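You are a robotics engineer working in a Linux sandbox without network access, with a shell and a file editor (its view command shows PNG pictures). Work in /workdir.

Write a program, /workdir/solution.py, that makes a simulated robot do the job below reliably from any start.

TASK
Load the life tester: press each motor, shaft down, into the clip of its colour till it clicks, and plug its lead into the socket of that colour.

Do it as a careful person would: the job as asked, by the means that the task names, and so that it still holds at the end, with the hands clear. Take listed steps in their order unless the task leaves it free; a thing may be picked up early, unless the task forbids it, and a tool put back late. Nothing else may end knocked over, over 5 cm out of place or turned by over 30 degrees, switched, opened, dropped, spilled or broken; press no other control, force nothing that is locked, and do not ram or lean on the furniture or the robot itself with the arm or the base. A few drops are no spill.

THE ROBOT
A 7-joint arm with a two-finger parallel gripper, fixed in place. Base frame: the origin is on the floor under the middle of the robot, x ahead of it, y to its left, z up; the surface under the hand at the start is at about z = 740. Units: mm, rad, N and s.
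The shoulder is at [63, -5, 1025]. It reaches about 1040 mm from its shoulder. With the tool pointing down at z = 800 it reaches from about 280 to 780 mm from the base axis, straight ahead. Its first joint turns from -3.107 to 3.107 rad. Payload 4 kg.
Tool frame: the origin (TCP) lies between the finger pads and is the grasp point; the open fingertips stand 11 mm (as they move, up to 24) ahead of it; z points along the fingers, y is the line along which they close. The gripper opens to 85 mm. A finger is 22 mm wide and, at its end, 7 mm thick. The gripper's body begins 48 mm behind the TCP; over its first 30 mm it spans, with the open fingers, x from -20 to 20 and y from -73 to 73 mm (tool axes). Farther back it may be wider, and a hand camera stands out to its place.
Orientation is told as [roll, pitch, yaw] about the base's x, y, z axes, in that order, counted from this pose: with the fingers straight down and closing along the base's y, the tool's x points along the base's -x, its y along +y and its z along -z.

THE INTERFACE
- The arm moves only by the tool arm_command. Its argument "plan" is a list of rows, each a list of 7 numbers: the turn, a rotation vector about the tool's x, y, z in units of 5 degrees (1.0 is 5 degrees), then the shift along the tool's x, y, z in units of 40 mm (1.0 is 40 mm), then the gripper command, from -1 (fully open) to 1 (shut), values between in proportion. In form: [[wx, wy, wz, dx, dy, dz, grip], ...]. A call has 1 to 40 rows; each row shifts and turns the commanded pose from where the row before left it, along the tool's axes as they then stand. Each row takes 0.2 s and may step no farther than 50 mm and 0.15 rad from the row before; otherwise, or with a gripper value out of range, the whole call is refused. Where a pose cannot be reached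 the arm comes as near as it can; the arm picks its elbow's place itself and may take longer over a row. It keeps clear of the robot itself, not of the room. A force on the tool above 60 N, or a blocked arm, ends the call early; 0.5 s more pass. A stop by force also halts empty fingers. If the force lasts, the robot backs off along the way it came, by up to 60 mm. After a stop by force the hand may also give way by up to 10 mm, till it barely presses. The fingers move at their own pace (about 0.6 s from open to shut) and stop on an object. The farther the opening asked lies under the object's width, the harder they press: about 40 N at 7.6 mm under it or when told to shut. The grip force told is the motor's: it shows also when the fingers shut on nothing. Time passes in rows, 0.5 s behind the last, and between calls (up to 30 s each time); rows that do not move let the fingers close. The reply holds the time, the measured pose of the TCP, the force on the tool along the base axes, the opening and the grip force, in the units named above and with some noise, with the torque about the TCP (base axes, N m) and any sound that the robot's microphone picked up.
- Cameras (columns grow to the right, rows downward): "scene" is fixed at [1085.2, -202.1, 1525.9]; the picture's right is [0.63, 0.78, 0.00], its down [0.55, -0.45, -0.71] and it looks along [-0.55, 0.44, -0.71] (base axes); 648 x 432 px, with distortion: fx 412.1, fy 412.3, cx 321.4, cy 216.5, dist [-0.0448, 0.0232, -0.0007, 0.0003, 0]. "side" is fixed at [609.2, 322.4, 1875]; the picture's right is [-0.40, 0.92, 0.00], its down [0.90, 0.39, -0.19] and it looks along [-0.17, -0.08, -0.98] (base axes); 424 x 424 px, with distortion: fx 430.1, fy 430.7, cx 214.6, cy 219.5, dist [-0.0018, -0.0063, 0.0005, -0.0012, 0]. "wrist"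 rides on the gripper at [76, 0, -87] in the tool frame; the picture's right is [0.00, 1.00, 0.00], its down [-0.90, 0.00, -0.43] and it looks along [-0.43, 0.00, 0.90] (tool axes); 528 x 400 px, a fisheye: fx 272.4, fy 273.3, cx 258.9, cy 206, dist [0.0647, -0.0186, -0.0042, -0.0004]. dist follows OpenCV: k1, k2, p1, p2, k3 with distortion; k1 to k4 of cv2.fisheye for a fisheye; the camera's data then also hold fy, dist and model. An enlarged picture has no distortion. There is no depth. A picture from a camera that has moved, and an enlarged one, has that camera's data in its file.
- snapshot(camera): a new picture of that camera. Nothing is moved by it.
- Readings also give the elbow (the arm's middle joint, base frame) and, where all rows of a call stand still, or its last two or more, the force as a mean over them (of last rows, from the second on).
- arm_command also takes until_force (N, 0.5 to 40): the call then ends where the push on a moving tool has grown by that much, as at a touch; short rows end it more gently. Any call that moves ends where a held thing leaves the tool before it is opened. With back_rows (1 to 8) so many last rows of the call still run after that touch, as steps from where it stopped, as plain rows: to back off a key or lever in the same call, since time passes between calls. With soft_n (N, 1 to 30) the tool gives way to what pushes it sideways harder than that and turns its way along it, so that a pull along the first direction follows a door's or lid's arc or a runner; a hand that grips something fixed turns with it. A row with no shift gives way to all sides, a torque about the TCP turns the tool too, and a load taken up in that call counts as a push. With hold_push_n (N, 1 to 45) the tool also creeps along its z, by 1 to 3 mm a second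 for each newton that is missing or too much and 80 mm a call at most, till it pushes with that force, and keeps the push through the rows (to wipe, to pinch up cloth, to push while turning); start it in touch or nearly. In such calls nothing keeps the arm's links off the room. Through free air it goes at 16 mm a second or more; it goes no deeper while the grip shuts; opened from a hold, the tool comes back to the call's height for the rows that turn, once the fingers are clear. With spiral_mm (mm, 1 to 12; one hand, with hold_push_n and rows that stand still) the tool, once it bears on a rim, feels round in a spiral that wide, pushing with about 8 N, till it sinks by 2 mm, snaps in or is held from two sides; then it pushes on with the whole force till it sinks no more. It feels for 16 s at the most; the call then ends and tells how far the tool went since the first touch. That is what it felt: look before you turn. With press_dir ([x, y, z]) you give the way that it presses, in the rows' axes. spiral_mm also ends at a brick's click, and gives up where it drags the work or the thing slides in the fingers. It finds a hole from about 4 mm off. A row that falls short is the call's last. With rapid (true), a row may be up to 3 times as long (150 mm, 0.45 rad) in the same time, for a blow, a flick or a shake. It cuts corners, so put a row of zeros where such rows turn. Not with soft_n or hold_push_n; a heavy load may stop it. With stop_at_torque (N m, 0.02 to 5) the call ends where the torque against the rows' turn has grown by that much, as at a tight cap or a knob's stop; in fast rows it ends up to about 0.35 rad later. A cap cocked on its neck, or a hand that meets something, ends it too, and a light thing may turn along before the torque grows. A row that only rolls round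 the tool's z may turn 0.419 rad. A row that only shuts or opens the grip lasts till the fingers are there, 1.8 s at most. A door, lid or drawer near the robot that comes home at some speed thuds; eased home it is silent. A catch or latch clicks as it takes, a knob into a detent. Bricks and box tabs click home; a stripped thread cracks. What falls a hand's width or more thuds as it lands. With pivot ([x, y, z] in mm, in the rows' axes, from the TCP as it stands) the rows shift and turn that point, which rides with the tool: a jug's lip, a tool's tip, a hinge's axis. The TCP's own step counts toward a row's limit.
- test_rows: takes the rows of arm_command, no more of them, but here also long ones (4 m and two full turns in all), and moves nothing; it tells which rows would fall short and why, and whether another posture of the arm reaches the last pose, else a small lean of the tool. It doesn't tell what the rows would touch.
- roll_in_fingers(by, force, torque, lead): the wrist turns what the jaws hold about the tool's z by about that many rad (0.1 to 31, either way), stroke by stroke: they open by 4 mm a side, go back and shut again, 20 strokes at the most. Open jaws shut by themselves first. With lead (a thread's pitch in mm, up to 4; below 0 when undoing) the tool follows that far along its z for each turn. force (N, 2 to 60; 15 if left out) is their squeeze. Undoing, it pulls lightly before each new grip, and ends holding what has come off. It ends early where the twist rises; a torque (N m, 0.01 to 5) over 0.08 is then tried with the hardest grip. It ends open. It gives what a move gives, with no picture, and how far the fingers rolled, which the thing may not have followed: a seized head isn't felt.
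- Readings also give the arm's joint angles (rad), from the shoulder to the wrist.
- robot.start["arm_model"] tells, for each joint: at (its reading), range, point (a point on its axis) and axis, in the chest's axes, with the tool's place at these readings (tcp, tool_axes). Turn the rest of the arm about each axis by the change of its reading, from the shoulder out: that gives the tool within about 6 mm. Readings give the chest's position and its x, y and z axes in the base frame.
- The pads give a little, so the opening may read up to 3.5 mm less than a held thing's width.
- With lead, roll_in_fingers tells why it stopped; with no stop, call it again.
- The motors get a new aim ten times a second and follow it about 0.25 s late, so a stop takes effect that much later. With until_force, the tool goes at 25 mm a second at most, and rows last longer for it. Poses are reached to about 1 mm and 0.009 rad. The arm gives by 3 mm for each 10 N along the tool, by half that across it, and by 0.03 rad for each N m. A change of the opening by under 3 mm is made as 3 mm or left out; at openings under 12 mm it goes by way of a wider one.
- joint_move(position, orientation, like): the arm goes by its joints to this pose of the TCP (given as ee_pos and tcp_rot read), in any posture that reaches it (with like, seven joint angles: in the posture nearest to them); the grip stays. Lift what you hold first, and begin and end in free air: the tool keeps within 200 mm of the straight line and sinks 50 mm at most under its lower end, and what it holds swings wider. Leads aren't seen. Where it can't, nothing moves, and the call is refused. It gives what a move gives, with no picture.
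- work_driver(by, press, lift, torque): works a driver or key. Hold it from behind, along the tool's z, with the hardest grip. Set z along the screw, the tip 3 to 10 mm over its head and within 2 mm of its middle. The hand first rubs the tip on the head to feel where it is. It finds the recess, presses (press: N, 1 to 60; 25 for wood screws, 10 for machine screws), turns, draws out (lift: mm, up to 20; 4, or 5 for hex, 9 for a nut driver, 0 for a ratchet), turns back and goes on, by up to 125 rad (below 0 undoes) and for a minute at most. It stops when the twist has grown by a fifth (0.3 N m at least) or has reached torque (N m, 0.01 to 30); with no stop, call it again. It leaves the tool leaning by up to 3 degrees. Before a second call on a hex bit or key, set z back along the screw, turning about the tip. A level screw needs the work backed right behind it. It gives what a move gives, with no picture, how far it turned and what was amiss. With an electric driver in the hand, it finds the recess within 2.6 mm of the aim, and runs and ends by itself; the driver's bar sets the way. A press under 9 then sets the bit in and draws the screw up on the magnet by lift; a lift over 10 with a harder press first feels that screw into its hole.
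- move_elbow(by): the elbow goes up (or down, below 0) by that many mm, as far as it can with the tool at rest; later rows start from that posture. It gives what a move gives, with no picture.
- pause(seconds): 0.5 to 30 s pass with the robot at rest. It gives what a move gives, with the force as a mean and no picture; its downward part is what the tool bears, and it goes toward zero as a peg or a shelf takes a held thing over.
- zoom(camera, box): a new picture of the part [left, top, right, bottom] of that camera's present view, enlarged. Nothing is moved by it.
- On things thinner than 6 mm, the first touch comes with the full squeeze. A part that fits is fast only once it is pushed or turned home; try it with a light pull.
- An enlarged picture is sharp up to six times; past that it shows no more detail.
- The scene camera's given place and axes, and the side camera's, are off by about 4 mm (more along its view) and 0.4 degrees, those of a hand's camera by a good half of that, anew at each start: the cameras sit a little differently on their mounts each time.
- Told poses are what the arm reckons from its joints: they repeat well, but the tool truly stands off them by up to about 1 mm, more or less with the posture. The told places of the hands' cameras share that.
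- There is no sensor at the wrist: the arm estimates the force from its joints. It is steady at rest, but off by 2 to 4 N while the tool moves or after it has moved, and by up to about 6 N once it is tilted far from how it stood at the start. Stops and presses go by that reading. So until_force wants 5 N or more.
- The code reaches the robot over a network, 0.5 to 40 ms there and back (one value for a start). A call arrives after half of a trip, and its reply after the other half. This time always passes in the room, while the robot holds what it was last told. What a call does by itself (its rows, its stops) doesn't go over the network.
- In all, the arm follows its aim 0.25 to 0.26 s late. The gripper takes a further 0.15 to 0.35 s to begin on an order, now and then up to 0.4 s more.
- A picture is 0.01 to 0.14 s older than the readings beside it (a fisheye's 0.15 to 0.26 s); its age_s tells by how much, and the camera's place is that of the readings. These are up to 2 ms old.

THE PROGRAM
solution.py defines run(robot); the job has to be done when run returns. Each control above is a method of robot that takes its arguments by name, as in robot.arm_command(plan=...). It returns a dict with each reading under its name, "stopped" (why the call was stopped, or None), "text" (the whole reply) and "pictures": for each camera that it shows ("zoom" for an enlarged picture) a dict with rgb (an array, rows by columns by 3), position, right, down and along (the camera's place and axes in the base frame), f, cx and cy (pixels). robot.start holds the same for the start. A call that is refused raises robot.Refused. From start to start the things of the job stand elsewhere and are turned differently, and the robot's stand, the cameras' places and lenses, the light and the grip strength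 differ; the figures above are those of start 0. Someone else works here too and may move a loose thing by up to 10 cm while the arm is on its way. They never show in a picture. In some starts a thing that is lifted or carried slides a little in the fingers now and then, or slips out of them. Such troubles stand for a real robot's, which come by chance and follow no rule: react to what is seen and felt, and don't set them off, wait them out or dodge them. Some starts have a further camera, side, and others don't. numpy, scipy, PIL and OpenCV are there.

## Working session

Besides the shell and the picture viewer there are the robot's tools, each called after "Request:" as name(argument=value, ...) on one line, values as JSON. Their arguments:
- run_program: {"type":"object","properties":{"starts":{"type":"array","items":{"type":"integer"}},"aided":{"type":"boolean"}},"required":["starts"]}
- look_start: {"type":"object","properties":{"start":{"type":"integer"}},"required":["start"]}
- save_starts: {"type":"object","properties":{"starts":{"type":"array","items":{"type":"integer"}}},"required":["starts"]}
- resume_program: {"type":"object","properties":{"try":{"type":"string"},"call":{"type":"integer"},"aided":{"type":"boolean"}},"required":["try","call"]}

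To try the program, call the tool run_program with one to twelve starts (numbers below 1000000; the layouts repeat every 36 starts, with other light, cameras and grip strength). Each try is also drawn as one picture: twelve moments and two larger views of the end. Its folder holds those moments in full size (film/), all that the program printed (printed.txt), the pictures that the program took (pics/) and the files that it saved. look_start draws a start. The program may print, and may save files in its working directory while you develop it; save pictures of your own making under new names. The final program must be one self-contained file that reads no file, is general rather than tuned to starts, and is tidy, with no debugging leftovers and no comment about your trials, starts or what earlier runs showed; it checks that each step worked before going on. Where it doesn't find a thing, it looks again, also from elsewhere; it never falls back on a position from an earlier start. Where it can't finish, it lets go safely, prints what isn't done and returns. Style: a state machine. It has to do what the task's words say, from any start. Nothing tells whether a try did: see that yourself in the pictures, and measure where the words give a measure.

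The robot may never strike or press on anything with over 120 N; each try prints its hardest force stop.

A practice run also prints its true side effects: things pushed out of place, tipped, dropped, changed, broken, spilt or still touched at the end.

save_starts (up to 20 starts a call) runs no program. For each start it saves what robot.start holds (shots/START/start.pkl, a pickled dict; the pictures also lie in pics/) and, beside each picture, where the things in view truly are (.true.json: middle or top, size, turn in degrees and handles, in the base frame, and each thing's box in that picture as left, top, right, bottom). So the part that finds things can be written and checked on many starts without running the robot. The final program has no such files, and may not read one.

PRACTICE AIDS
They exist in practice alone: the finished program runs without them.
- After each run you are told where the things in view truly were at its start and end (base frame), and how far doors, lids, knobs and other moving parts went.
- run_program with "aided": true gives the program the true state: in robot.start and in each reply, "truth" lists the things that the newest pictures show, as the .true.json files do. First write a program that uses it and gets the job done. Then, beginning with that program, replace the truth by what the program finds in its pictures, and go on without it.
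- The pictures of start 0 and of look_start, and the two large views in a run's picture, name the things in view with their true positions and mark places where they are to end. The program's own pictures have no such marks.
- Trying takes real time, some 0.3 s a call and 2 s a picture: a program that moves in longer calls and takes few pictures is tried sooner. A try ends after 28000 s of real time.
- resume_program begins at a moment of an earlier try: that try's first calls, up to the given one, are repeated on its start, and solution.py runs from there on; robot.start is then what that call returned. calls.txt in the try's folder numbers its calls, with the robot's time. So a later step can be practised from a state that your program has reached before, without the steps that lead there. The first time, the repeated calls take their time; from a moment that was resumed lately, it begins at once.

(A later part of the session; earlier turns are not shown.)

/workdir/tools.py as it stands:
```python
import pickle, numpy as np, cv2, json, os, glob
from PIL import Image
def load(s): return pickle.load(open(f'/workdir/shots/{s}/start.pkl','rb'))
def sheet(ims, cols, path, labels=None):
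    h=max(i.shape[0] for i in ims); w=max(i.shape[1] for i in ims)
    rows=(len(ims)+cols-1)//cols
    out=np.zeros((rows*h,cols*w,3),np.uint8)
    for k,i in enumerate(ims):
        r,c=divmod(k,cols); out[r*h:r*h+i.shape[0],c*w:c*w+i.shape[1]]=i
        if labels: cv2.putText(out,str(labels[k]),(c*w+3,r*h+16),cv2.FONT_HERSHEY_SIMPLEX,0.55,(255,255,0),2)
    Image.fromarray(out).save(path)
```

View /workdir/tmp/scene0.png

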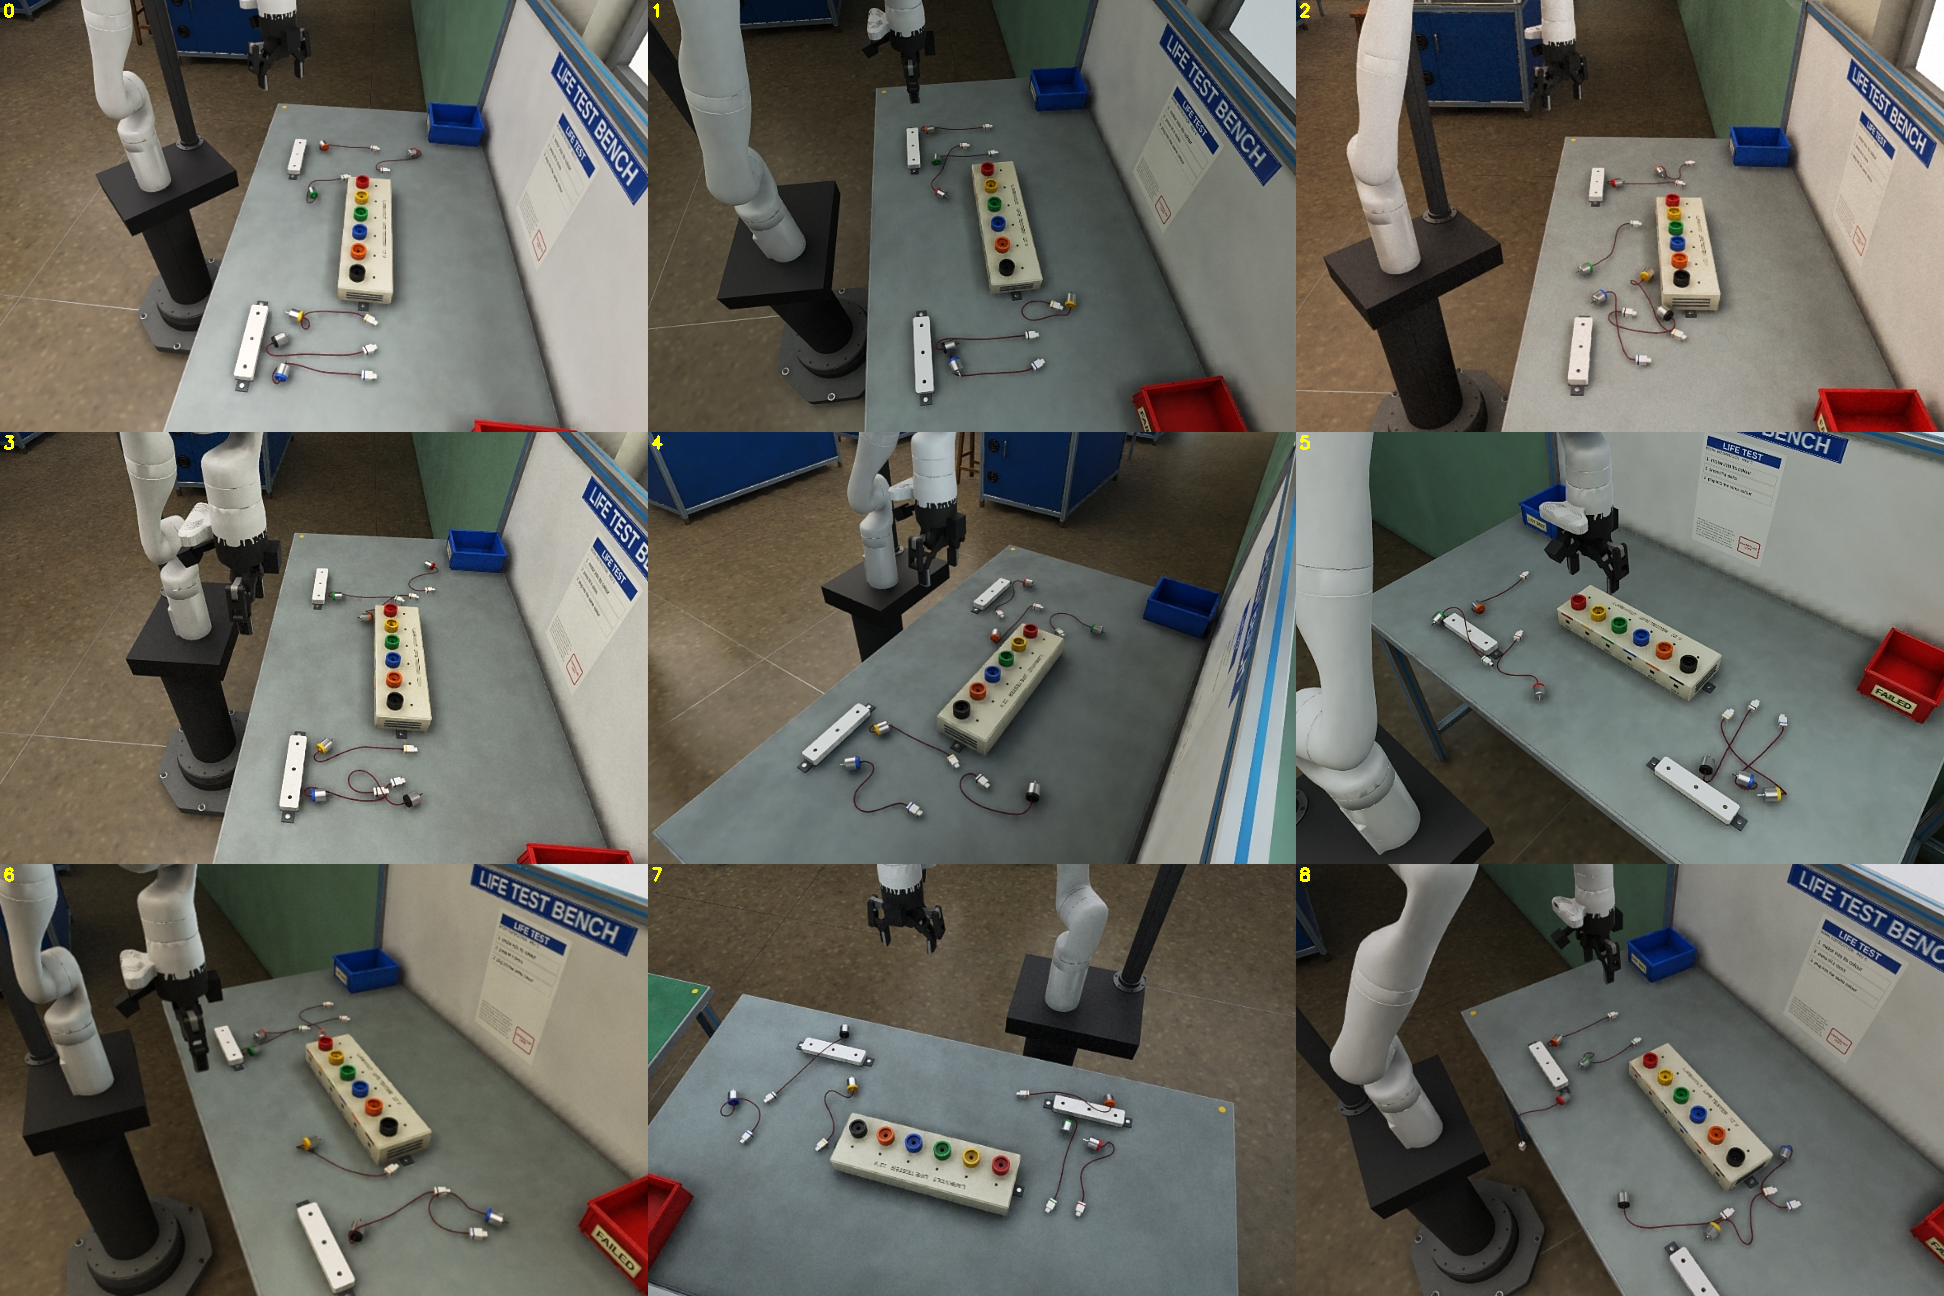

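View /workdir/tmp/scene9.png

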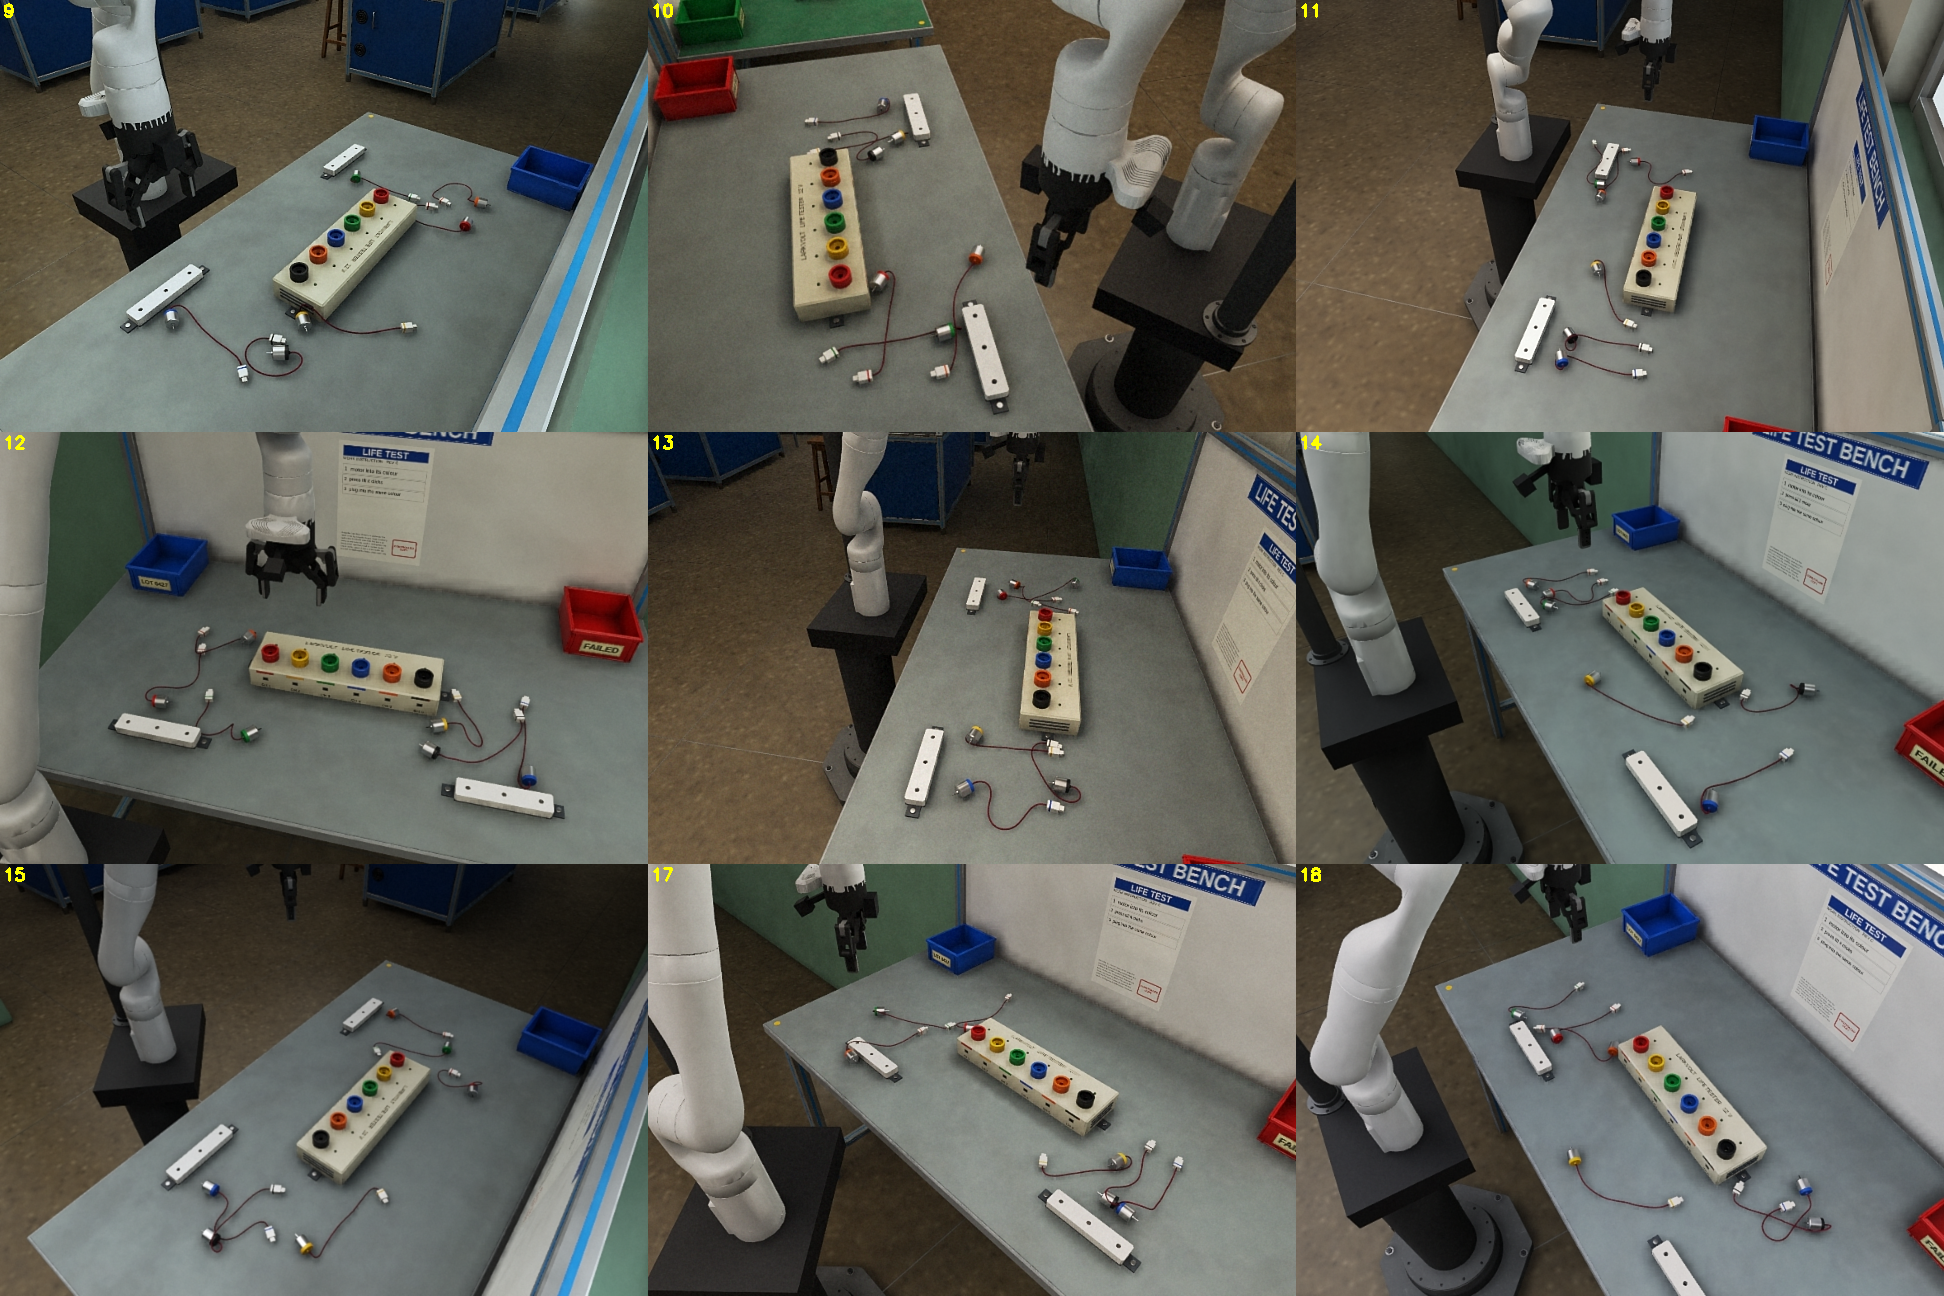

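```bash
cd /workdir; python3 -c "
from tools import *
S=[s for s in range(36) if s!=16]
for s in S:
    T={}
    for c in ['scene','wrist','side']:
        for t in json.load(open(f'shots/{s}/pics/000_{c}.true.json'))['things']:
            if t['name']!='motor lead': T[t['name']]=t
    print(s, ' | '.join('%s m%s t%d p%s t%d'%(c[:3],[int(x) for x in T[c+' test motor']['centre']] if c+' test motor' in T else None,T.get(c+' test motor',{}).get('tilt',-1),[int(x) for x in T[c+'-banded plug']['centre']] if c+'-banded plug' in T else None,T.get(c+'-banded plug',{}).get('tilt',-1)) for c in ['red','yellow','green','blue','orange','black']).replace(', ',','), [k for k in T if 'motor' not in k and 'plug' not in k])
" | cut -c1-330
```

```text
0 red m[443,686,752] t90 p[451,565,746] t90 | yel m[683,53,752] t90 p[796,176,746] t90 | gre m[394,330,752] t90 p[402,451,746] t90 | blu m[770,-36,752] t90 p[882,89,746] t90 | ora m[238,496,752] t90 p[351,619,746] t90 | bla mNone t-1 pNone t-1 []
1 red m[472,119,752] t90 p[554,310,746] t90 | yel m[743,-227,752] t90 p[707,-240,746] t90 | gre m[465,261,752] t90 p[636,268,746] t90 | blu m[463,-353,752] t90 p[637,-364,746] t90 | ora m[455,390,752] t90 p[637,388,746] t90 | bla mNone t-1 pNone t-1 []
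2 red m[164,623,752] t90 p[287,755,746] t90 | yel m[504,390,752] t90 p[678,299,746] t90 | gre m[392,290,752] t90 p[341,516,746] t90 | blu m[488,248,752] t90 p[673,199,746] t90 | ora m[212,752,752] t90 p[228,871,746] t90 | bla mNone t-1 pNone t-1 []
3 red m[740,360,752] t90 p[733,228,746] t90 | yel m[456,-346,752] t90 p[637,-341,746] t90 | gre m[456,166,752] t90 p[637,171,746] t90 | blu m[455,-461,753] t90 p[607,-419,746] t89 | ora m[531,75,752] t90 p[681,190,746] t90 | bla mNone t-1 pNone t-1 []
4 red m[465,226,752] t90 p[466,41,746] t90 | yel m[466,-451,752] t90 p[637,-439,746] t90 | gre m[730,116,752] t90 p[645,56,746] t90 | blu m[471,-557,752] t90 p[637,-561,746] t90 | ora m[504,-51,752] t90 p[540,133,746] t90 | bla mNone t-1 pNone t-1 []
5 red m[421,9,752] t90 p[518,177,746] t90 | yel m[518,-471,752] t90 p[632,-322,746] t90 | gre m[423,364,754] t73 p[413,165,748] t84 | blu m[518,-418,752] t90 p[687,-414,746] t90 | ora m[519,330,752] t90 p[687,337,746] t90 | bla mNone t-1 pNone t-1 []
6 red m[478,22,752] t90 p[730,19,746] t90 | yel m[467,-392,753] t84 p[581,-513,746] t90 | gre m[455,-32,752] t90 p[607,16,746] t90 | blu m[690,-687,752] t90 p[645,-696,746] t90 | ora m[633,-50,752] t90 p[720,110,746] t90 | bla mNone t-1 pNone t-1 []
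7 red m[473,133,752] t90 p[628,131,746] t90 | yel m[469,-435,752] t90 p[637,-438,746] t90 | gre m[455,72,752] t90 p[637,71,746] t90 | blu m[579,-689,752] t90 p[665,-609,746] t90 | ora m[354,156,754] t71 p[389,-40,747] t90 | bla mNone t-1 pNone t-1 []
8 red m[384,-98,752] t90 p[252,-82,610] t2 | yel m[472,-541,752] t90 p[637,-539,746] t90 | gre m[472,-31,752] t90 p[637,-32,746] t90 | blu m[718,-494,752] t90 p[656,-587,746] t90 | ora m[458,84,752] t90 p[637,89,746] t90 | bla mNone t-1 pNone t-1 []
9 red m[786,341,752] t90 p[689,359,746] t90 | yel m[658,-117,752] t90 p[815,-9,747] t90 | gre m[468,362,753] t91 p[637,368,746] t90 | blu m[458,-255,752] t90 p[638,-257,746] t90 | ora m[789,438,752] t90 p[708,396,746] t90 | bla mNone t-1 pNone t-1 []
10 red m[492,417,752] t90 p[406,568,746] t90 | yel m[706,79,752] t90 p[833,208,746] t90 | gre m[343,441,752] t90 p[474,568,746] t90 | blu m[805,-1,752] t90 p[917,126,746] t90 | ora m[379,266,752] t90 p[309,499,746] t90 | bla mNone t-1 pNone t-1 []
11 red m[422,29,752] t90 p[587,26,746] t90 | yel m[431,-418,752] t90 p[542,-548,746] t90 | gre m[358,-100,752] t90 p[280,97,748] t86 | blu m[419,-667,752] t90 p[587,-663,746] t90 | ora m[366,-155,752] t90 p[387,87,746] t90 | bla mNone t-1 pNone t-1 []
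12 red m[415,-13,752] t90 p[588,-23,746] t90 | yel m[477,-540,752] t90 p[574,-573,746] t90 | gre m[382,-209,752] t90 p[459,-92,746] t90 | blu m[406,-709,752] t90 p[587,-710,746] t90 | ora m[635,-110,753] t90 p[644,-4,746] t90 | bla mNone t-1 pNone t-1 []
13 red m[420,123,752] t90 p[587,126,746] t90 | yel m[423,-435,752] t90 p[587,-441,746] t90 | gre m[641,217,752] t90 p[526,91,746] t90 | blu m[421,-557,752] t90 p[587,-560,746] t90 | ora m[451,189,752] t90 p[634,68,746] t90 | bla mNone t-1 pNone t-1 []
14 red m[471,133,752] t90 p[637,129,746] t90 | yel m[431,-215,752] t90 p[531,-409,746] t90 | gre m[461,77,752] t90 p[637,67,746] t90 | blu m[459,-569,752] t90 p[636,-562,746] t90 | ora m[462,197,752] t90 p[637,192,746] t90 | bla mNone t-1 pNone t-1 []
15 red m[851,-260,752] t90 p[832,-186,746] t90 | yel m[396,-587,752] t90 p[567,-510,746] t90 | gre m[845,-89,752] t90 p[651,-79,746] t90 | blu m[219,-448,752] t90 p[339,-563,746] t90 | ora m[739,83,752] t90 p[865,-35,746] t90 | bla mNone t-1 pNone t-1 []
17 red m[441,544,753] t90 p[546,695,747] t90 | yel m[721,119,752] t90 p[582,129,746] t90 | gre m[197,620,752] t90 p[385,563,746] t90 | blu m[720,8,752] t90 p[848,123,746] t90 | ora m[152,426,752] t90 p[314,541,747] t90 | bla mNone t-1 pNone t-1 []
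18 red m[465,72,752] t90 p[637,77,746] t90 | yel m[348,-239,752] t90 p[471,-427,746] t90 | gre m[417,170,752] t90 p[595,190,747] t90 | blu m[705,-528,752] t90 p[651,-546,746] t90 | ora m[566,-35,752] t90 p[439,110,749] t78 | bla mNone t-1 pNone t-1 []
19 red m[471,133,752] t90 p[637,129,746] t90 | yel m[471,-438,752] t90 p[637,-442,746] t90 | gre m[490,204,752] t90 p[475,53,746] t90 | blu m[464,-553,752] t90 p[637,-559,746] t90 | ora m[440,228,752] t90 p[637,191,746] t90 | bla mNone t-1 pNone t-1 []
20 red m[470,85,752] t90 p[637,80,746] t90 | yel m[729,-496,752] t90 p[673,-487,746] t90 | gre m[412,-222,752] t90 p[537,-56,746] t90 | blu m[523,-670,752] t90 p[541,-633,746] t90 | ora m[467,130,752] t90 p[637,138,746] t90 | bla mNone t-1 pNone t-1 []
21 red m[176,560,752] t90 p[287,685,746] t90 | yel m[412,290,752] t90 p[572,205,746] t90 | gre m[212,510,752] t90 p[331,640,746] t90 | blu m[663,68,752] t90 p[775,196,746] t90 | ora m[115,601,752] t90 p[247,724,746] t90 | bla mNone t-1 pNone t-1 []
22 red m[731,74,752] t90 p[665,116,746] t90 | yel m[672,-491,752] t90 p[695,-427,746] t90 | gre m[640,294,752] t90 p[592,97,746] t90 | blu m[617,-565,752] t90 p[640,-540,746] t90 | ora m[457,194,752] t90 p[637,189,746] t90 | bla mNone t-1 pNone t-1 []
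23 red m[341,375,752] t90 p[466,504,746] t90 | yel m[876,-166,752] t90 p[736,-6,746] t90 | gre m[496,357,752] t90 p[461,359,746] t90 | blu m[905,131,752] t90 p[879,94,746] t88 | ora m[311,451,752] t90 p[385,573,746] t90 | bla mNone t-1 pNone t-1 []
24 red m[490,-144,752] t90 p[465,49,747] t90 | yel m[414,-477,752] t90 p[587,-492,746] t90 | gre m[300,-176,752] t90 p[458,-29,746] t90 | blu m[455,-408,752] t90 p[469,-547,746] t90 | ora m[666,235,752] t90 p[621,158,746] t90 | bla mNone t-1 pNone t-1 []
25 red m[462,187,752] t90 p[637,176,746] t90 | yel m[647,-456,752] t90 p[591,-429,746] t90 | gre m[562,290,752] t90 p[496,105,746] t90 | blu m[468,-518,752] t90 p[637,-509,746] t90 | ora m[456,243,752] t90 p[637,239,746] t90 | bla mNone t-1 pNone t-1 []
26 red m[708,279,753] t82 p[662,244,746] t90 | yel m[663,-332,752] t90 p[562,-201,746] t90 | gre m[409,125,752] t90 p[488,218,746] t90 | blu m[471,-366,752] t90 p[637,-364,746] t90 | ora m[439,402,752] t90 p[585,509,747] t90 | bla mNone t-1 pNone t-1 []
27 red m[503,66,752] t90 p[453,-53,746] t90 | yel m[693,-593,752] t90 p[688,-503,746] t90 | gre m[463,27,752] t90 p[636,18,746] t90 | blu m[729,-685,752] t90 p[660,-678,746] t90 | ora m[719,-69,752] t90 p[702,4,746] t90 | bla mNone t-1 pNone t-1 []
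28 red m[271,-102,752] t90 p[456,28,746] t90 | yel m[743,-451,752] t90 p[662,-425,746] t90 | gre m[411,-51,752] t90 p[439,-29,746] t90 | blu m[414,-618,752] t90 p[587,-609,746] t90 | ora m[641,148,752] t90 p[614,79,746] t90 | bla mNone t-1 pNone t-1 []
29 red m[472,126,752] t90 p[636,129,746] t90 | yel m[425,-111,752] t90 p[509,-338,746] t90 | gre m[458,62,752] t90 p[636,68,746] t90 | blu m[457,-556,752] t90 p[637,-558,746] t90 | ora m[366,27,752] t90 p[256,21,606] t2 | bla mNone t-1 pNone t-1 []
30 red m[311,483,752] t90 p[430,612,746] t90 | yel m[837,58,752] t90 p[762,124,746] t90 | gre m[553,320,752] t90 p[491,543,746] t90 | blu m[801,8,752] t90 p[918,124,746] t90 | ora m[433,425,752] t90 p[349,482,746] t90 | bla mNone t-1 pNone t-1 []
31 red m[420,135,752] t90 p[587,129,746] t90 | yel m[414,-433,752] t90 p[586,-441,746] t90 | gre m[434,57,753] t81 p[417,-40,746] t90 | blu m[422,-561,752] t90 p[587,-559,746] t90 | ora m[458,184,754] t97 p[481,141,746] t90 | bla mNone t-1 pNone t-1 []
32 red m[417,487,752] t90 p[587,479,746] t90 | yel m[362,122,752] t90 p[391,-78,746] t90 | gre m[445,320,752] t90 p[624,434,746] t90 | blu m[574,-80,752] t90 p[434,76,747] t90 | ora m[468,563,752] t90 p[473,442,746] t90 | bla mNone t-1 pNone t-1 []
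33 red m[703,-16,752] t90 p[827,-145,746] t90 | yel m[182,-553,752] t90 p[345,-394,746] t90 | gre m[657,-74,753] t91 p[780,-192,746] t90 | blu m[440,-694,752] t90 p[471,-612,746] t90 | ora m[746,26,752] t90 p[866,-105,746] t90 | bla mNone t-1 pNone t-1 []
34 red m[777,135,752] t90 p[752,146,746] t90 | yel m[517,-448,752] t90 p[687,-439,746] t90 | gre m[510,76,752] t90 p[687,69,746] t90 | blu m[627,-590,752] t90 p[672,-552,746] t90 | ora m[573,-131,752] t90 p[679,53,746] t90 | bla mNone t-1 pNone t-1 []
35 red m[461,87,752] t90 p[637,76,746] t90 | yel m[465,-499,752] t90 p[637,-489,746] t90 | gre m[673,10,752] t90 p[571,-14,746] t90 | blu m[475,-704,752] t90 p[602,-685,746] t90 | ora m[618,28,752] t90 p[600,128,746] t90 | bla mNone t-1 pNone t-1 []
```

```bash
cd /workdir; cat > solution.py <<'E'
import numpy as np, pickle
from scipy.spatial.transform import Rotation as Rot
R0=np.diag([-1.,1,-1])
def rmat(rpy): return Rot.from_euler('xyz',rpy).as_matrix()@R0
def rpy(R): return Rot.from_matrix(R@R0).as_euler('xyz')
def run(robot):
    log=[]
    def keep(r,tag):
        log.append((tag,r)); print(tag,r['text'],list(r.get('pictures',{})))
        return r
    def jm(p,o):
        return keep(robot.joint_move(position=list(p),orientation=list(o)),'jm')
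    yaw=0.8
    d=np.array([np.cos(yaw),np.sin(yaw),0]); l=np.array([-d[1],d[0],0])
    c=np.array([560,330,790.])
    jm(c-d*60+[0,0,120],[0,0,yaw])
    keep(robot.snapshot(camera='wrist'),'snap')
    keep(robot.zoom(camera='wrist',box=[164,80,364,230]),'zoom')
    jm(c-d*110+[0,0,20],[0,0,yaw])
    keep(robot.snapshot(camera='wrist'),'snap')
    keep(robot.zoom(camera='wrist',box=[164,80,364,230]),'zoom')
    jm(c-d*110+[0,0,10],[0,-0.6,yaw])
    keep(robot.snapshot(camera='wrist'),'snap')
    keep(robot.zoom(camera='wrist',box=[164,80,364,230]),'zoom')
    jm([690,50,860],[0,0,yaw])
    keep(robot.snapshot(camera='wrist'),'snap')
    keep(robot.zoom(camera='wrist',box=[164,80,364,230]),'zoom')
    jm([351,619,810],[0,0,yaw])
    keep(robot.snapshot(camera='wrist'),'snap')
    keep(robot.zoom(camera='wrist',box=[200,110,330,210]),'zoom')
    jm([238,496,810],[0,0,yaw])
    keep(robot.snapshot(camera='wrist'),'snap')
    keep(robot.zoom(camera='wrist',box=[200,110,330,210]),'zoom')
    keep(robot.arm_command(plan=[[0,0,0,0,0,-1,-1]]),'arm')
    pickle.dump(log,open('log.pkl','wb'))
E
```

```text
(no output)
```

Request:
run_program(starts=[0], aided=true)

```text
start 0: the program ran to its end; ended at 27 s after 19 calls; force stops 0; side effects: none; picture: runs/003_start0/film.png
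truly, at the start (base frame, mm): motor lead middle [442.0, 634.0, 749.0]; red test motor middle [443.0, 686.0, 752.0], turned -8.0 degrees; red-banded plug middle [451.0, 565.0, 746.0], turned -43.0 degrees; motor lead middle [726.0, 103.0, 751.0]; yellow test motor middle [683.0, 53.0, 752.0], turned -59.0 degrees; yellow-banded plug middle [796.0, 176.0, 746.0], turned -73.0 degrees; motor lead middle [386.0, 353.0, 745.0]; green test motor middle [394.0, 330.0, 752.0], turned 67.0 degrees; green-banded plug middle [402.0, 451.0, 746.0], turned -23.0 degrees; motor lead middle [801.0, 3.0, 745.0]; blue test motor middle [770.0, -36.0, 752.0], turned 35.0 degrees; blue-banded plug middle [882.0, 89.0, 746.0], turned -46.0 degrees; motor lead middle [272.0, 536.0, 744.0]; orange test motor middle [238.0, 496.0, 752.0], turned 71.0 degrees; orange-banded plug middle [351.0, 619.0, 746.0], turned -51.0 degrees; motor lead middle [773.0, 28.0, 743.0]
truly, at the end (base frame, mm): motor lead middle [442.0, 634.0, 749.0]; red test motor middle [443.0, 686.0, 752.0], turned -8.0 degrees; red-banded plug middle [451.0, 565.0, 746.0], turned -43.0 degrees; motor lead middle [726.0, 103.0, 751.0]; yellow test motor middle [683.0, 53.0, 752.0], turned -59.0 degrees; yellow-banded plug middle [796.0, 176.0, 746.0], turned -73.0 degrees; motor lead middle [386.0, 353.0, 745.0]; green test motor middle [394.0, 330.0, 752.0], turned 67.0 degrees; green-banded plug middle [402.0, 451.0, 746.0], turned -23.0 degrees; motor lead middle [801.0, 3.0, 745.0]; blue test motor middle [770.0, -36.0, 752.0], turned 35.0 degrees; blue-banded plug middle [882.0, 89.0, 746.0], turned -46.0 degrees; motor lead middle [272.0, 536.0, 744.0]; orange test motor middle [238.0, 496.0, 752.0],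 turned 71.0 degrees; orange-banded plug middle [351.0, 619.0, 746.0], turned -51.0 degrees; motor lead middle [773.0, 28.0, 743.0]
251.0, 799.5]
tcp_rot: [-0.004, -0.599, 0.799]
ft_force: [3.0, 0.7, 0.3]
moment: [-0.15, 0.23, 0.01]
width: 85.1
grip_force: 0.0
joint angles: [-0.234, 0.906, -0.923, 2.236, 2.292, 0.517, 1.445]
elbow: [377.0, -84.0, 1287.9]
chest position: [-0.1, 0.0, 1024.9]
chest axes: [[1.0, 0.0, 0.0], [0.0, 1.0, 0.0], [0.0, 0.0, 1.0]] []
snap taken ['wrist']
zoom 2.38 times; it has an f, cx and cy of its own ['zoom']
jm time: 17.1
ee_pos: [578.3, -5.8, 763.5]
tcp_rot: [0.288, 0.042, 2.602]
ft_force: [1.4, -2.2, 1.7]
moment: [0.34, -0.01, -0.13]
width: 85.9
grip_force: 0.4
joint angles: [-0.014, 0.942, -0.271, 1.422, 0.546, 1.033, -1.052]
elbow: [398.9, -9.8, 1274.1]
chest position: [0.0, -0.1, 1024.9]
chest axes: [[1.0, -0.0002, 0.0], [0.0002, 1.0, 0.0], [0.0, 0.0, 1.0]]
stops so far: 1
stopped: the arm was blocked (hand on something outside); the commanded pose is now the measured one []
snap taken ['wrist']
zoom 2.38 times; it has an f, cx and cy of its own ['zoom']
jm time: 22.7
ee_pos: [552.5, 253.8, 783.3]
tcp_rot: [0.014, -0.314, -1.744]
ft_force: [-0.7, -0.7, -1.4]
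moment: [-0.06, -0.16, 0.08]
width: 85.5
grip_force: 0.1
joint angles: [0.34, 1.082, -0.593, 1.154, 0.744, 1.353, 0.384]
elbow: [411.2, 118.0, 1224.8]
chest position: [0.0, 0.2, 1024.9]
chest axes: [[1.0, 0.0005, -0.0001], [-0.0005, 1.0, 0.0], [0.0001, 0.0, 1.0]]
stops so far: 2
stopped: the arm was blocked; the commanded pose is now the measured one []
snap taken ['wrist']
zoom 3.86 times; it has an f, cx and cy of its own ['zoom']
jm time: 26.0
ee_pos: [518.3, 307.3, 803.7]
tcp_rot: [-0.15, -0.311, -0.669]
ft_force: [17.9, -18.9, 4.1]
moment: [1.97, 1.65, -0.24]
width: 84.7
grip_force: 0.0
joint angles: [0.429, 1.018, -0.693, 1.318, 0.929, 1.302, 1.124]
elbow: [386.0, 143.2, 1250.0]
chest position: [0.5, -0.5, 1024.9]
chest axes: [[1.0, 0.0014, -0.0009], [-0.0014, 1.0, 0.0008], [0.0009, -0.0008, 1.0]]
stops so far: 3
stopped: the arm was blocked; the commanded pose is now the measured one []
snap taken ['wrist']
zoom 3.86 times; it has an f, cx and cy of its own ['zoom']
arm time: 26.9
ee_pos: [438.3, 392.2, 840.0]
tcp_rot: [-0.126, -0.164, -0.559]
ft_force: [0.1, 0.3, -0.3]
moment: [-0.09, -0.1, 0.02]
width: 85.1
grip_force: 0.1
joint angles: [0.534, 0.965, -0.768, 1.286, 0.791, 1.326, 1.182]
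elbow: [359.1, 169.0, 1268.0]
joints allow a turn about the tool's z of: [5.411, -2.094]
chest position: [0.1, -0.1, 1025.0]
chest axes: [[1.0, 0.0, 0.0], [0.0, 1.0, 0.0], [0.0, 0.0, 1.0]]
stops so far: 3 []
```

```bash
cd /workdir; ls runs/003_start0 runs/003_start0/pics; cat runs/003_start0/calls.txt | cut -c1-200; head -60 runs/003_start0/printed.txt | grep -E "time|ee_pos|joint"; python3 -c "
from tools import *
fs=sorted(glob.glob('runs/003_start0/pics/*.png'))
print(fs,[Image.open(f).size for f in fs])
"
```

```text
runs/003_start0:
calls.txt
film
film.png
log.pkl
pics
printed.txt
solution.py

runs/003_start0/pics:
000_scene.json
000_scene.png
000_side.json
000_side.png
000_wrist.json
000_wrist.png
002_wrist.json
002_wrist.png
003_zoom.json
003_zoom.png
005_wrist.json
005_wrist.png
006_zoom.json
006_zoom.png
009_wrist.json
009_wrist.png
010_zoom.json
010_zoom.png
013_wrist.json
013_wrist.png
014_zoom.json
014_zoom.png
017_wrist.json
017_wrist.png
018_zoom.json
018_zoom.png
020_wrist.json
020_wrist.png
021_zoom.json
021_zoom.png
1 2.5 s joint_move
2 2.5 s snapshot
3 2.6 s zoom
4 4.2 s joint_move
5 4.2 s snapshot
6 4.3 s zoom
7 9.4 s joint_move
8 9.4 s snapshot
9 9.5 s zoom
10 17.1 s joint_move
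11 17.2 s snapshot
12 17.2 s zoom
13 22.7 s joint_move
14 22.8 s snapshot
15 22.8 s zoom
16 26.0 s joint_move
17 26.1 s snapshot
18 26.1 s zoom
19 26.9 s arm_command
jm time: 2.5
ee_pos: [518.1, 287.1, 910.1]
joint angles: [0.108, 0.841, -0.904, 1.34, 0.663, 1.271, 2.904]
zoom 2.38 times; it has an f, cx and cy of its own ['zoom']
jm time: 4.2
ee_pos: [482.6, 250.8, 809.9]
joint angles: [0.052, 0.885, -0.831, 1.651, 0.777, 0.962, 2.772]
zoom 2.38 times; it has an f, cx and cy of its own ['zoom']
jm time: 9.4
ee_pos: [483.6, 251.0, 799.5]
joint angles: [-0.234, 0.906, -0.923, 2.236, 2.292, 0.517, 1.445]
zoom 2.38 times; it has an f, cx and cy of its own ['zoom']
jm time: 17.1
ee_pos: [578.3, -5.8, 763.5]
joint angles: [-0.014, 0.942, -0.271, 1.422, 0.546, 1.033, -1.052]
zoom 2.38 times; it has an f, cx and cy of its own ['zoom']
jm time: 22.7
ee_pos: [552.5, 253.8, 783.3]
['runs/003_start0/pics/000_scene.png', 'runs/003_start0/pics/000_side.png', 'runs/003_start0/pics/000_wrist.png', 'runs/003_start0/pics/002_wrist.png', 'runs/003_start0/pics/003_zoom.png', 'runs/003_start0/pics/005_wrist.png', 'runs/003_start0/pics/006_zoom.png', 'runs/003_start0/pics/009_wrist.png', 'runs/003_start0/pics/010_zoom.png', 'runs/003_start0/pics/013_wrist.png', 'runs/003_start0/pics/014_zoom.png', 'runs/003_start0/pics/017_wrist.png', 'runs/003_start0/pics/018_zoom.png', 'runs/003_start0/pics/020_wrist.png', 'runs/003_start0/pics/021_zoom.png'] [(648, 432), (424, 424), (528, 400), (528, 400), (528, 528), (528, 400), (528, 528), (528, 400), (528, 528), (528, 400), (528, 528), (528, 400), (528, 528), (528, 400), (528, 528)]
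```

```bash
cd /workdir; cat runs/003_start0/pics/003_zoom.json; python3 -c "
from tools import *
fs=sorted(glob.glob('runs/003_start0/pics/*.png'))[3:11]
sheet([np.array(Image.open(f).convert('RGB')) for f in fs],4,'tmp/a.png',[f[-13:] for f in fs])
"
```

```text
{"position": [465.6, 233.2, 996.6], "right": [-0.717, 0.6972, -0.003], "down": [0.6289, 0.6486, 0.4287], "along": [0.3008, 0.3054, -0.9035], "f": 649.5, "cx": 249.2, "cy": 400.5, "age_s": 0.197}
```

View /workdir/tmp/a.png

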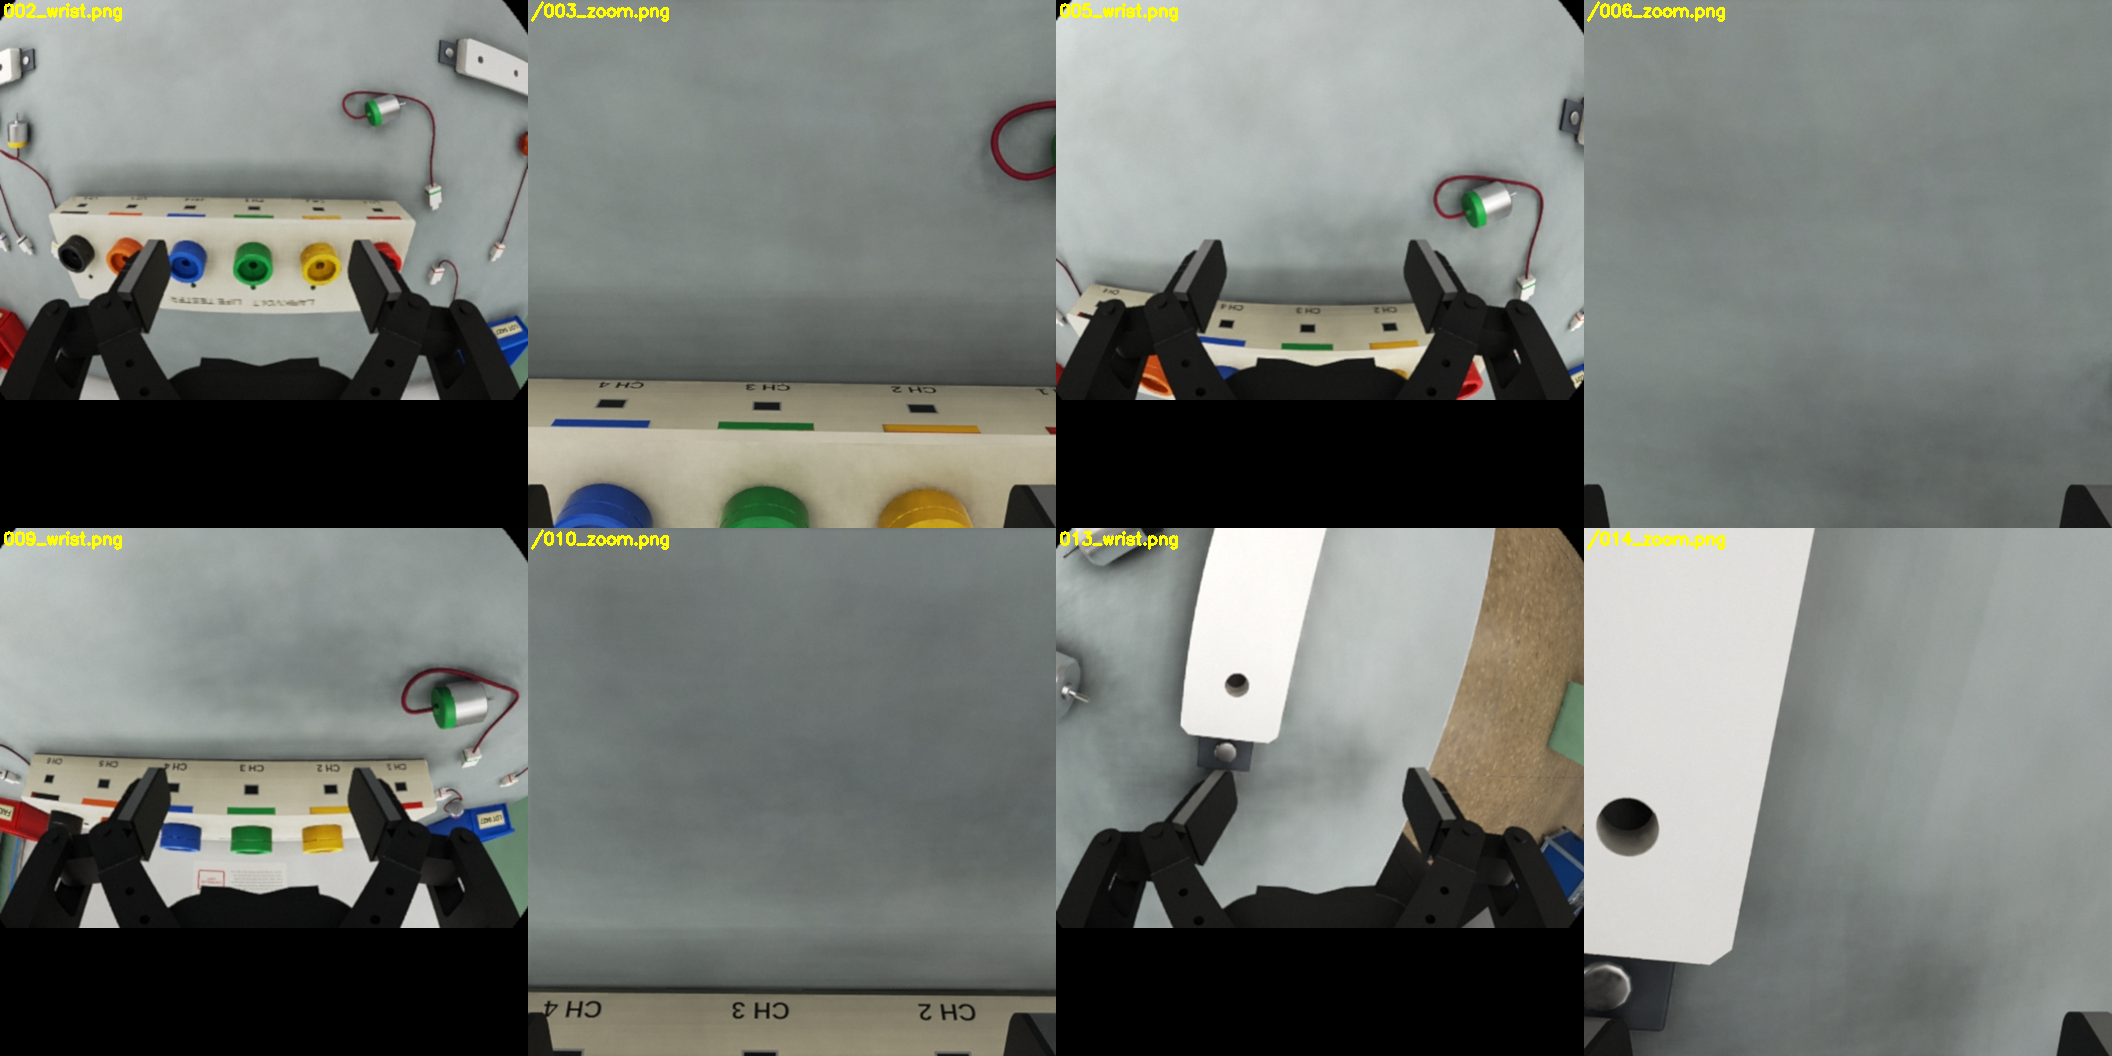

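```bash
cd /workdir; cat > base.py <<'E'
import numpy as np, pickle, cv2
from scipy.spatial.transform import Rotation as Rot
R0=np.diag([-1.,1,-1])
def rmat(rpy): return Rot.from_euler('xyz',rpy).as_matrix()@R0
def rpy(R): return Rot.from_matrix(R@R0).as_euler('xyz')
def unit(v):
    v=np.asarray(v,float); return v/np.linalg.norm(v)
CAM=np.array([76.,0,-87])
class Arm:
    def __init__(s,robot):
        s.robot=robot; s.grip=-1; s.log=[]; s.take(robot.start,'start')
    def take(s,r,tag):
        s.log.append((tag,r))
        if 'ee_pos' in r:
            s.r=r; s.p=np.array(r['ee_pos']); s.R=rmat(r['tcp_rot'])
            print(len(s.log)-1,tag,'t',r['time'],'p',r['ee_pos'],'rot',r['tcp_rot'],'F',r['ft_force'],'w',r['width'],r['grip_force'],'q',r['joint angles'],[l for l in r['text'].split('\n') if l.split(':')[0] not in ('time','ee_pos','tcp_rot','ft_force','moment','width','grip_force','joint angles','elbow','chest position','chest axes') and not l.startswith('joints allow')])
        return r
    def rows(s,p0,Ra,p1,Rb,step=45,turn=0.14):
        rv=Rot.from_matrix(Ra.T@Rb).as_rotvec()
        n=max(1,int(np.ceil(max(np.linalg.norm(p1-p0)/step,np.linalg.norm(rv)/turn))))
        out=[]
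        for k in range(n):
            Rk=Ra@Rot.from_rotvec(rv*k/n).as_matrix()
            out.append(list(rv/n/np.radians(5))+list(Rk.T@(p1-p0)/n/40)+[s.grip])
        return out
    def go(s,p,R=None,step=45,turn=0.14,tag='go',**kw):
        R=s.R if R is None else R
        rows=s.rows(s.p,s.R,np.array(p,float),R,step,turn)
        for i in range(0,len(rows),40):
            r=s.take(s.robot.arm_command(plan=rows[i:i+40],**kw),tag)
        return r
    def snap(s,cam='wrist'):
        return s.take(s.robot.snapshot(camera=cam),'snap')['pictures'][cam]
    def wristcam(s):
        c=dict(s.robot.start['pictures']['wrist']); c.pop('rgb')
        c['position']=s.p+s.R@CAM; c['right']=s.R@[0,1,0]; c['down']=s.R@unit([-.904,0,-.427]); c['along']=s.R@unit([-.427,0,.904])
        return c
    def zoom(s,P,half):
        c=s.wristcam(); u,v=project(c,np.array([P]))[0]
        u=np.clip(u,half,528-half); v=np.clip(v,half,400-half)
        return s.take(s.robot.zoom(camera='wrist',box=[int(u-half),int(v-half),int(u+half),int(v+half)]),'zoom')['pictures']['zoom']
    def look(s,P,dist,o,half=44):
        R=rmat(o); a=R@unit([-.427,0,.904])
        s.go(np.array(P)-a*dist-R@CAM,R)
        return s.zoom(P,half)
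def project(c,P):
    M=np.array([c['right'],c['down'],c['along']]); X=(np.asarray(P,float)-c['position'])@M.T
    x=X[...,0]/X[...,2]; y=X[...,1]/X[...,2]
    m=c.get('model')
    if m=='fisheye':
        r=np.hypot(X[...,0],X[...,1])+1e-12; t=np.arctan2(r,X[...,2]); k=c['dist']
        td=t*(1+k[0]*t**2+k[1]*t**4+k[2]*t**6+k[3]*t**8); x=X[...,0]/r*td; y=X[...,1]/r*td
    elif m=='radial':
        k1,k2,p1,p2,k3=c['dist']; r2=x*x+y*y; g=1+k1*r2+k2*r2**2+k3*r2**3
        x,y=x*g+2*p1*x*y+p2*(r2+2*x*x),y*g+p1*(r2+2*y*y)+2*p2*x*y
    return np.stack([c['f']*x+c['cx'],c.get('fy',c['f'])*y+c['cy']],-1)
E
cat > ex1.py <<'E'
def run(robot):
    A=Arm(robot)
    yaw=0.8
    d=np.array([np.cos(yaw),np.sin(yaw),0]); l=np.array([-d[1],d[0],0])
    P=[402,451,746]
    A.go([402,400,900],rmat([0,0,0.8]))
    A.look(P,140,[0,0.44,1.17]); 
    A.look(P,140,[0,0,1.17])
    A.go(A.p+[0,0,60])
    A.look(P,150,[0,0,2.6])
    A.go(A.p+[0,0,60])
    A.look(P,150,[0,0,3.9])
    A.go(A.p+[0,0,60])
    A.go(A.p,rmat([0,0,2.4]))
    P=[394,330,752]
    A.look(P,150,[0,0.44,1.0],60)
    A.look(P,160,[0,0,2.6],60)
    A.go(A.p+[0,0,60])
    A.go(A.p,rmat([0,0,1]))
    A.look(P,160,[0,0,-0.3],60)
    A.go(A.p+[0,0,100],rmat([0,0,yaw]))
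    P=[560,335,800]
    A.look(P,150,[0,0.44,yaw],80)
    A.look(P,160,[0,0,yaw],80)
    P=np.array([560,335,765])-d*30
    A.look(P,170,[0,-0.4,yaw],44)
    A.snap()
    pickle.dump(A.log,open('log.pkl','wb'))
E
cat base.py ex1.py > solution.py
```

```text
(no output)
```

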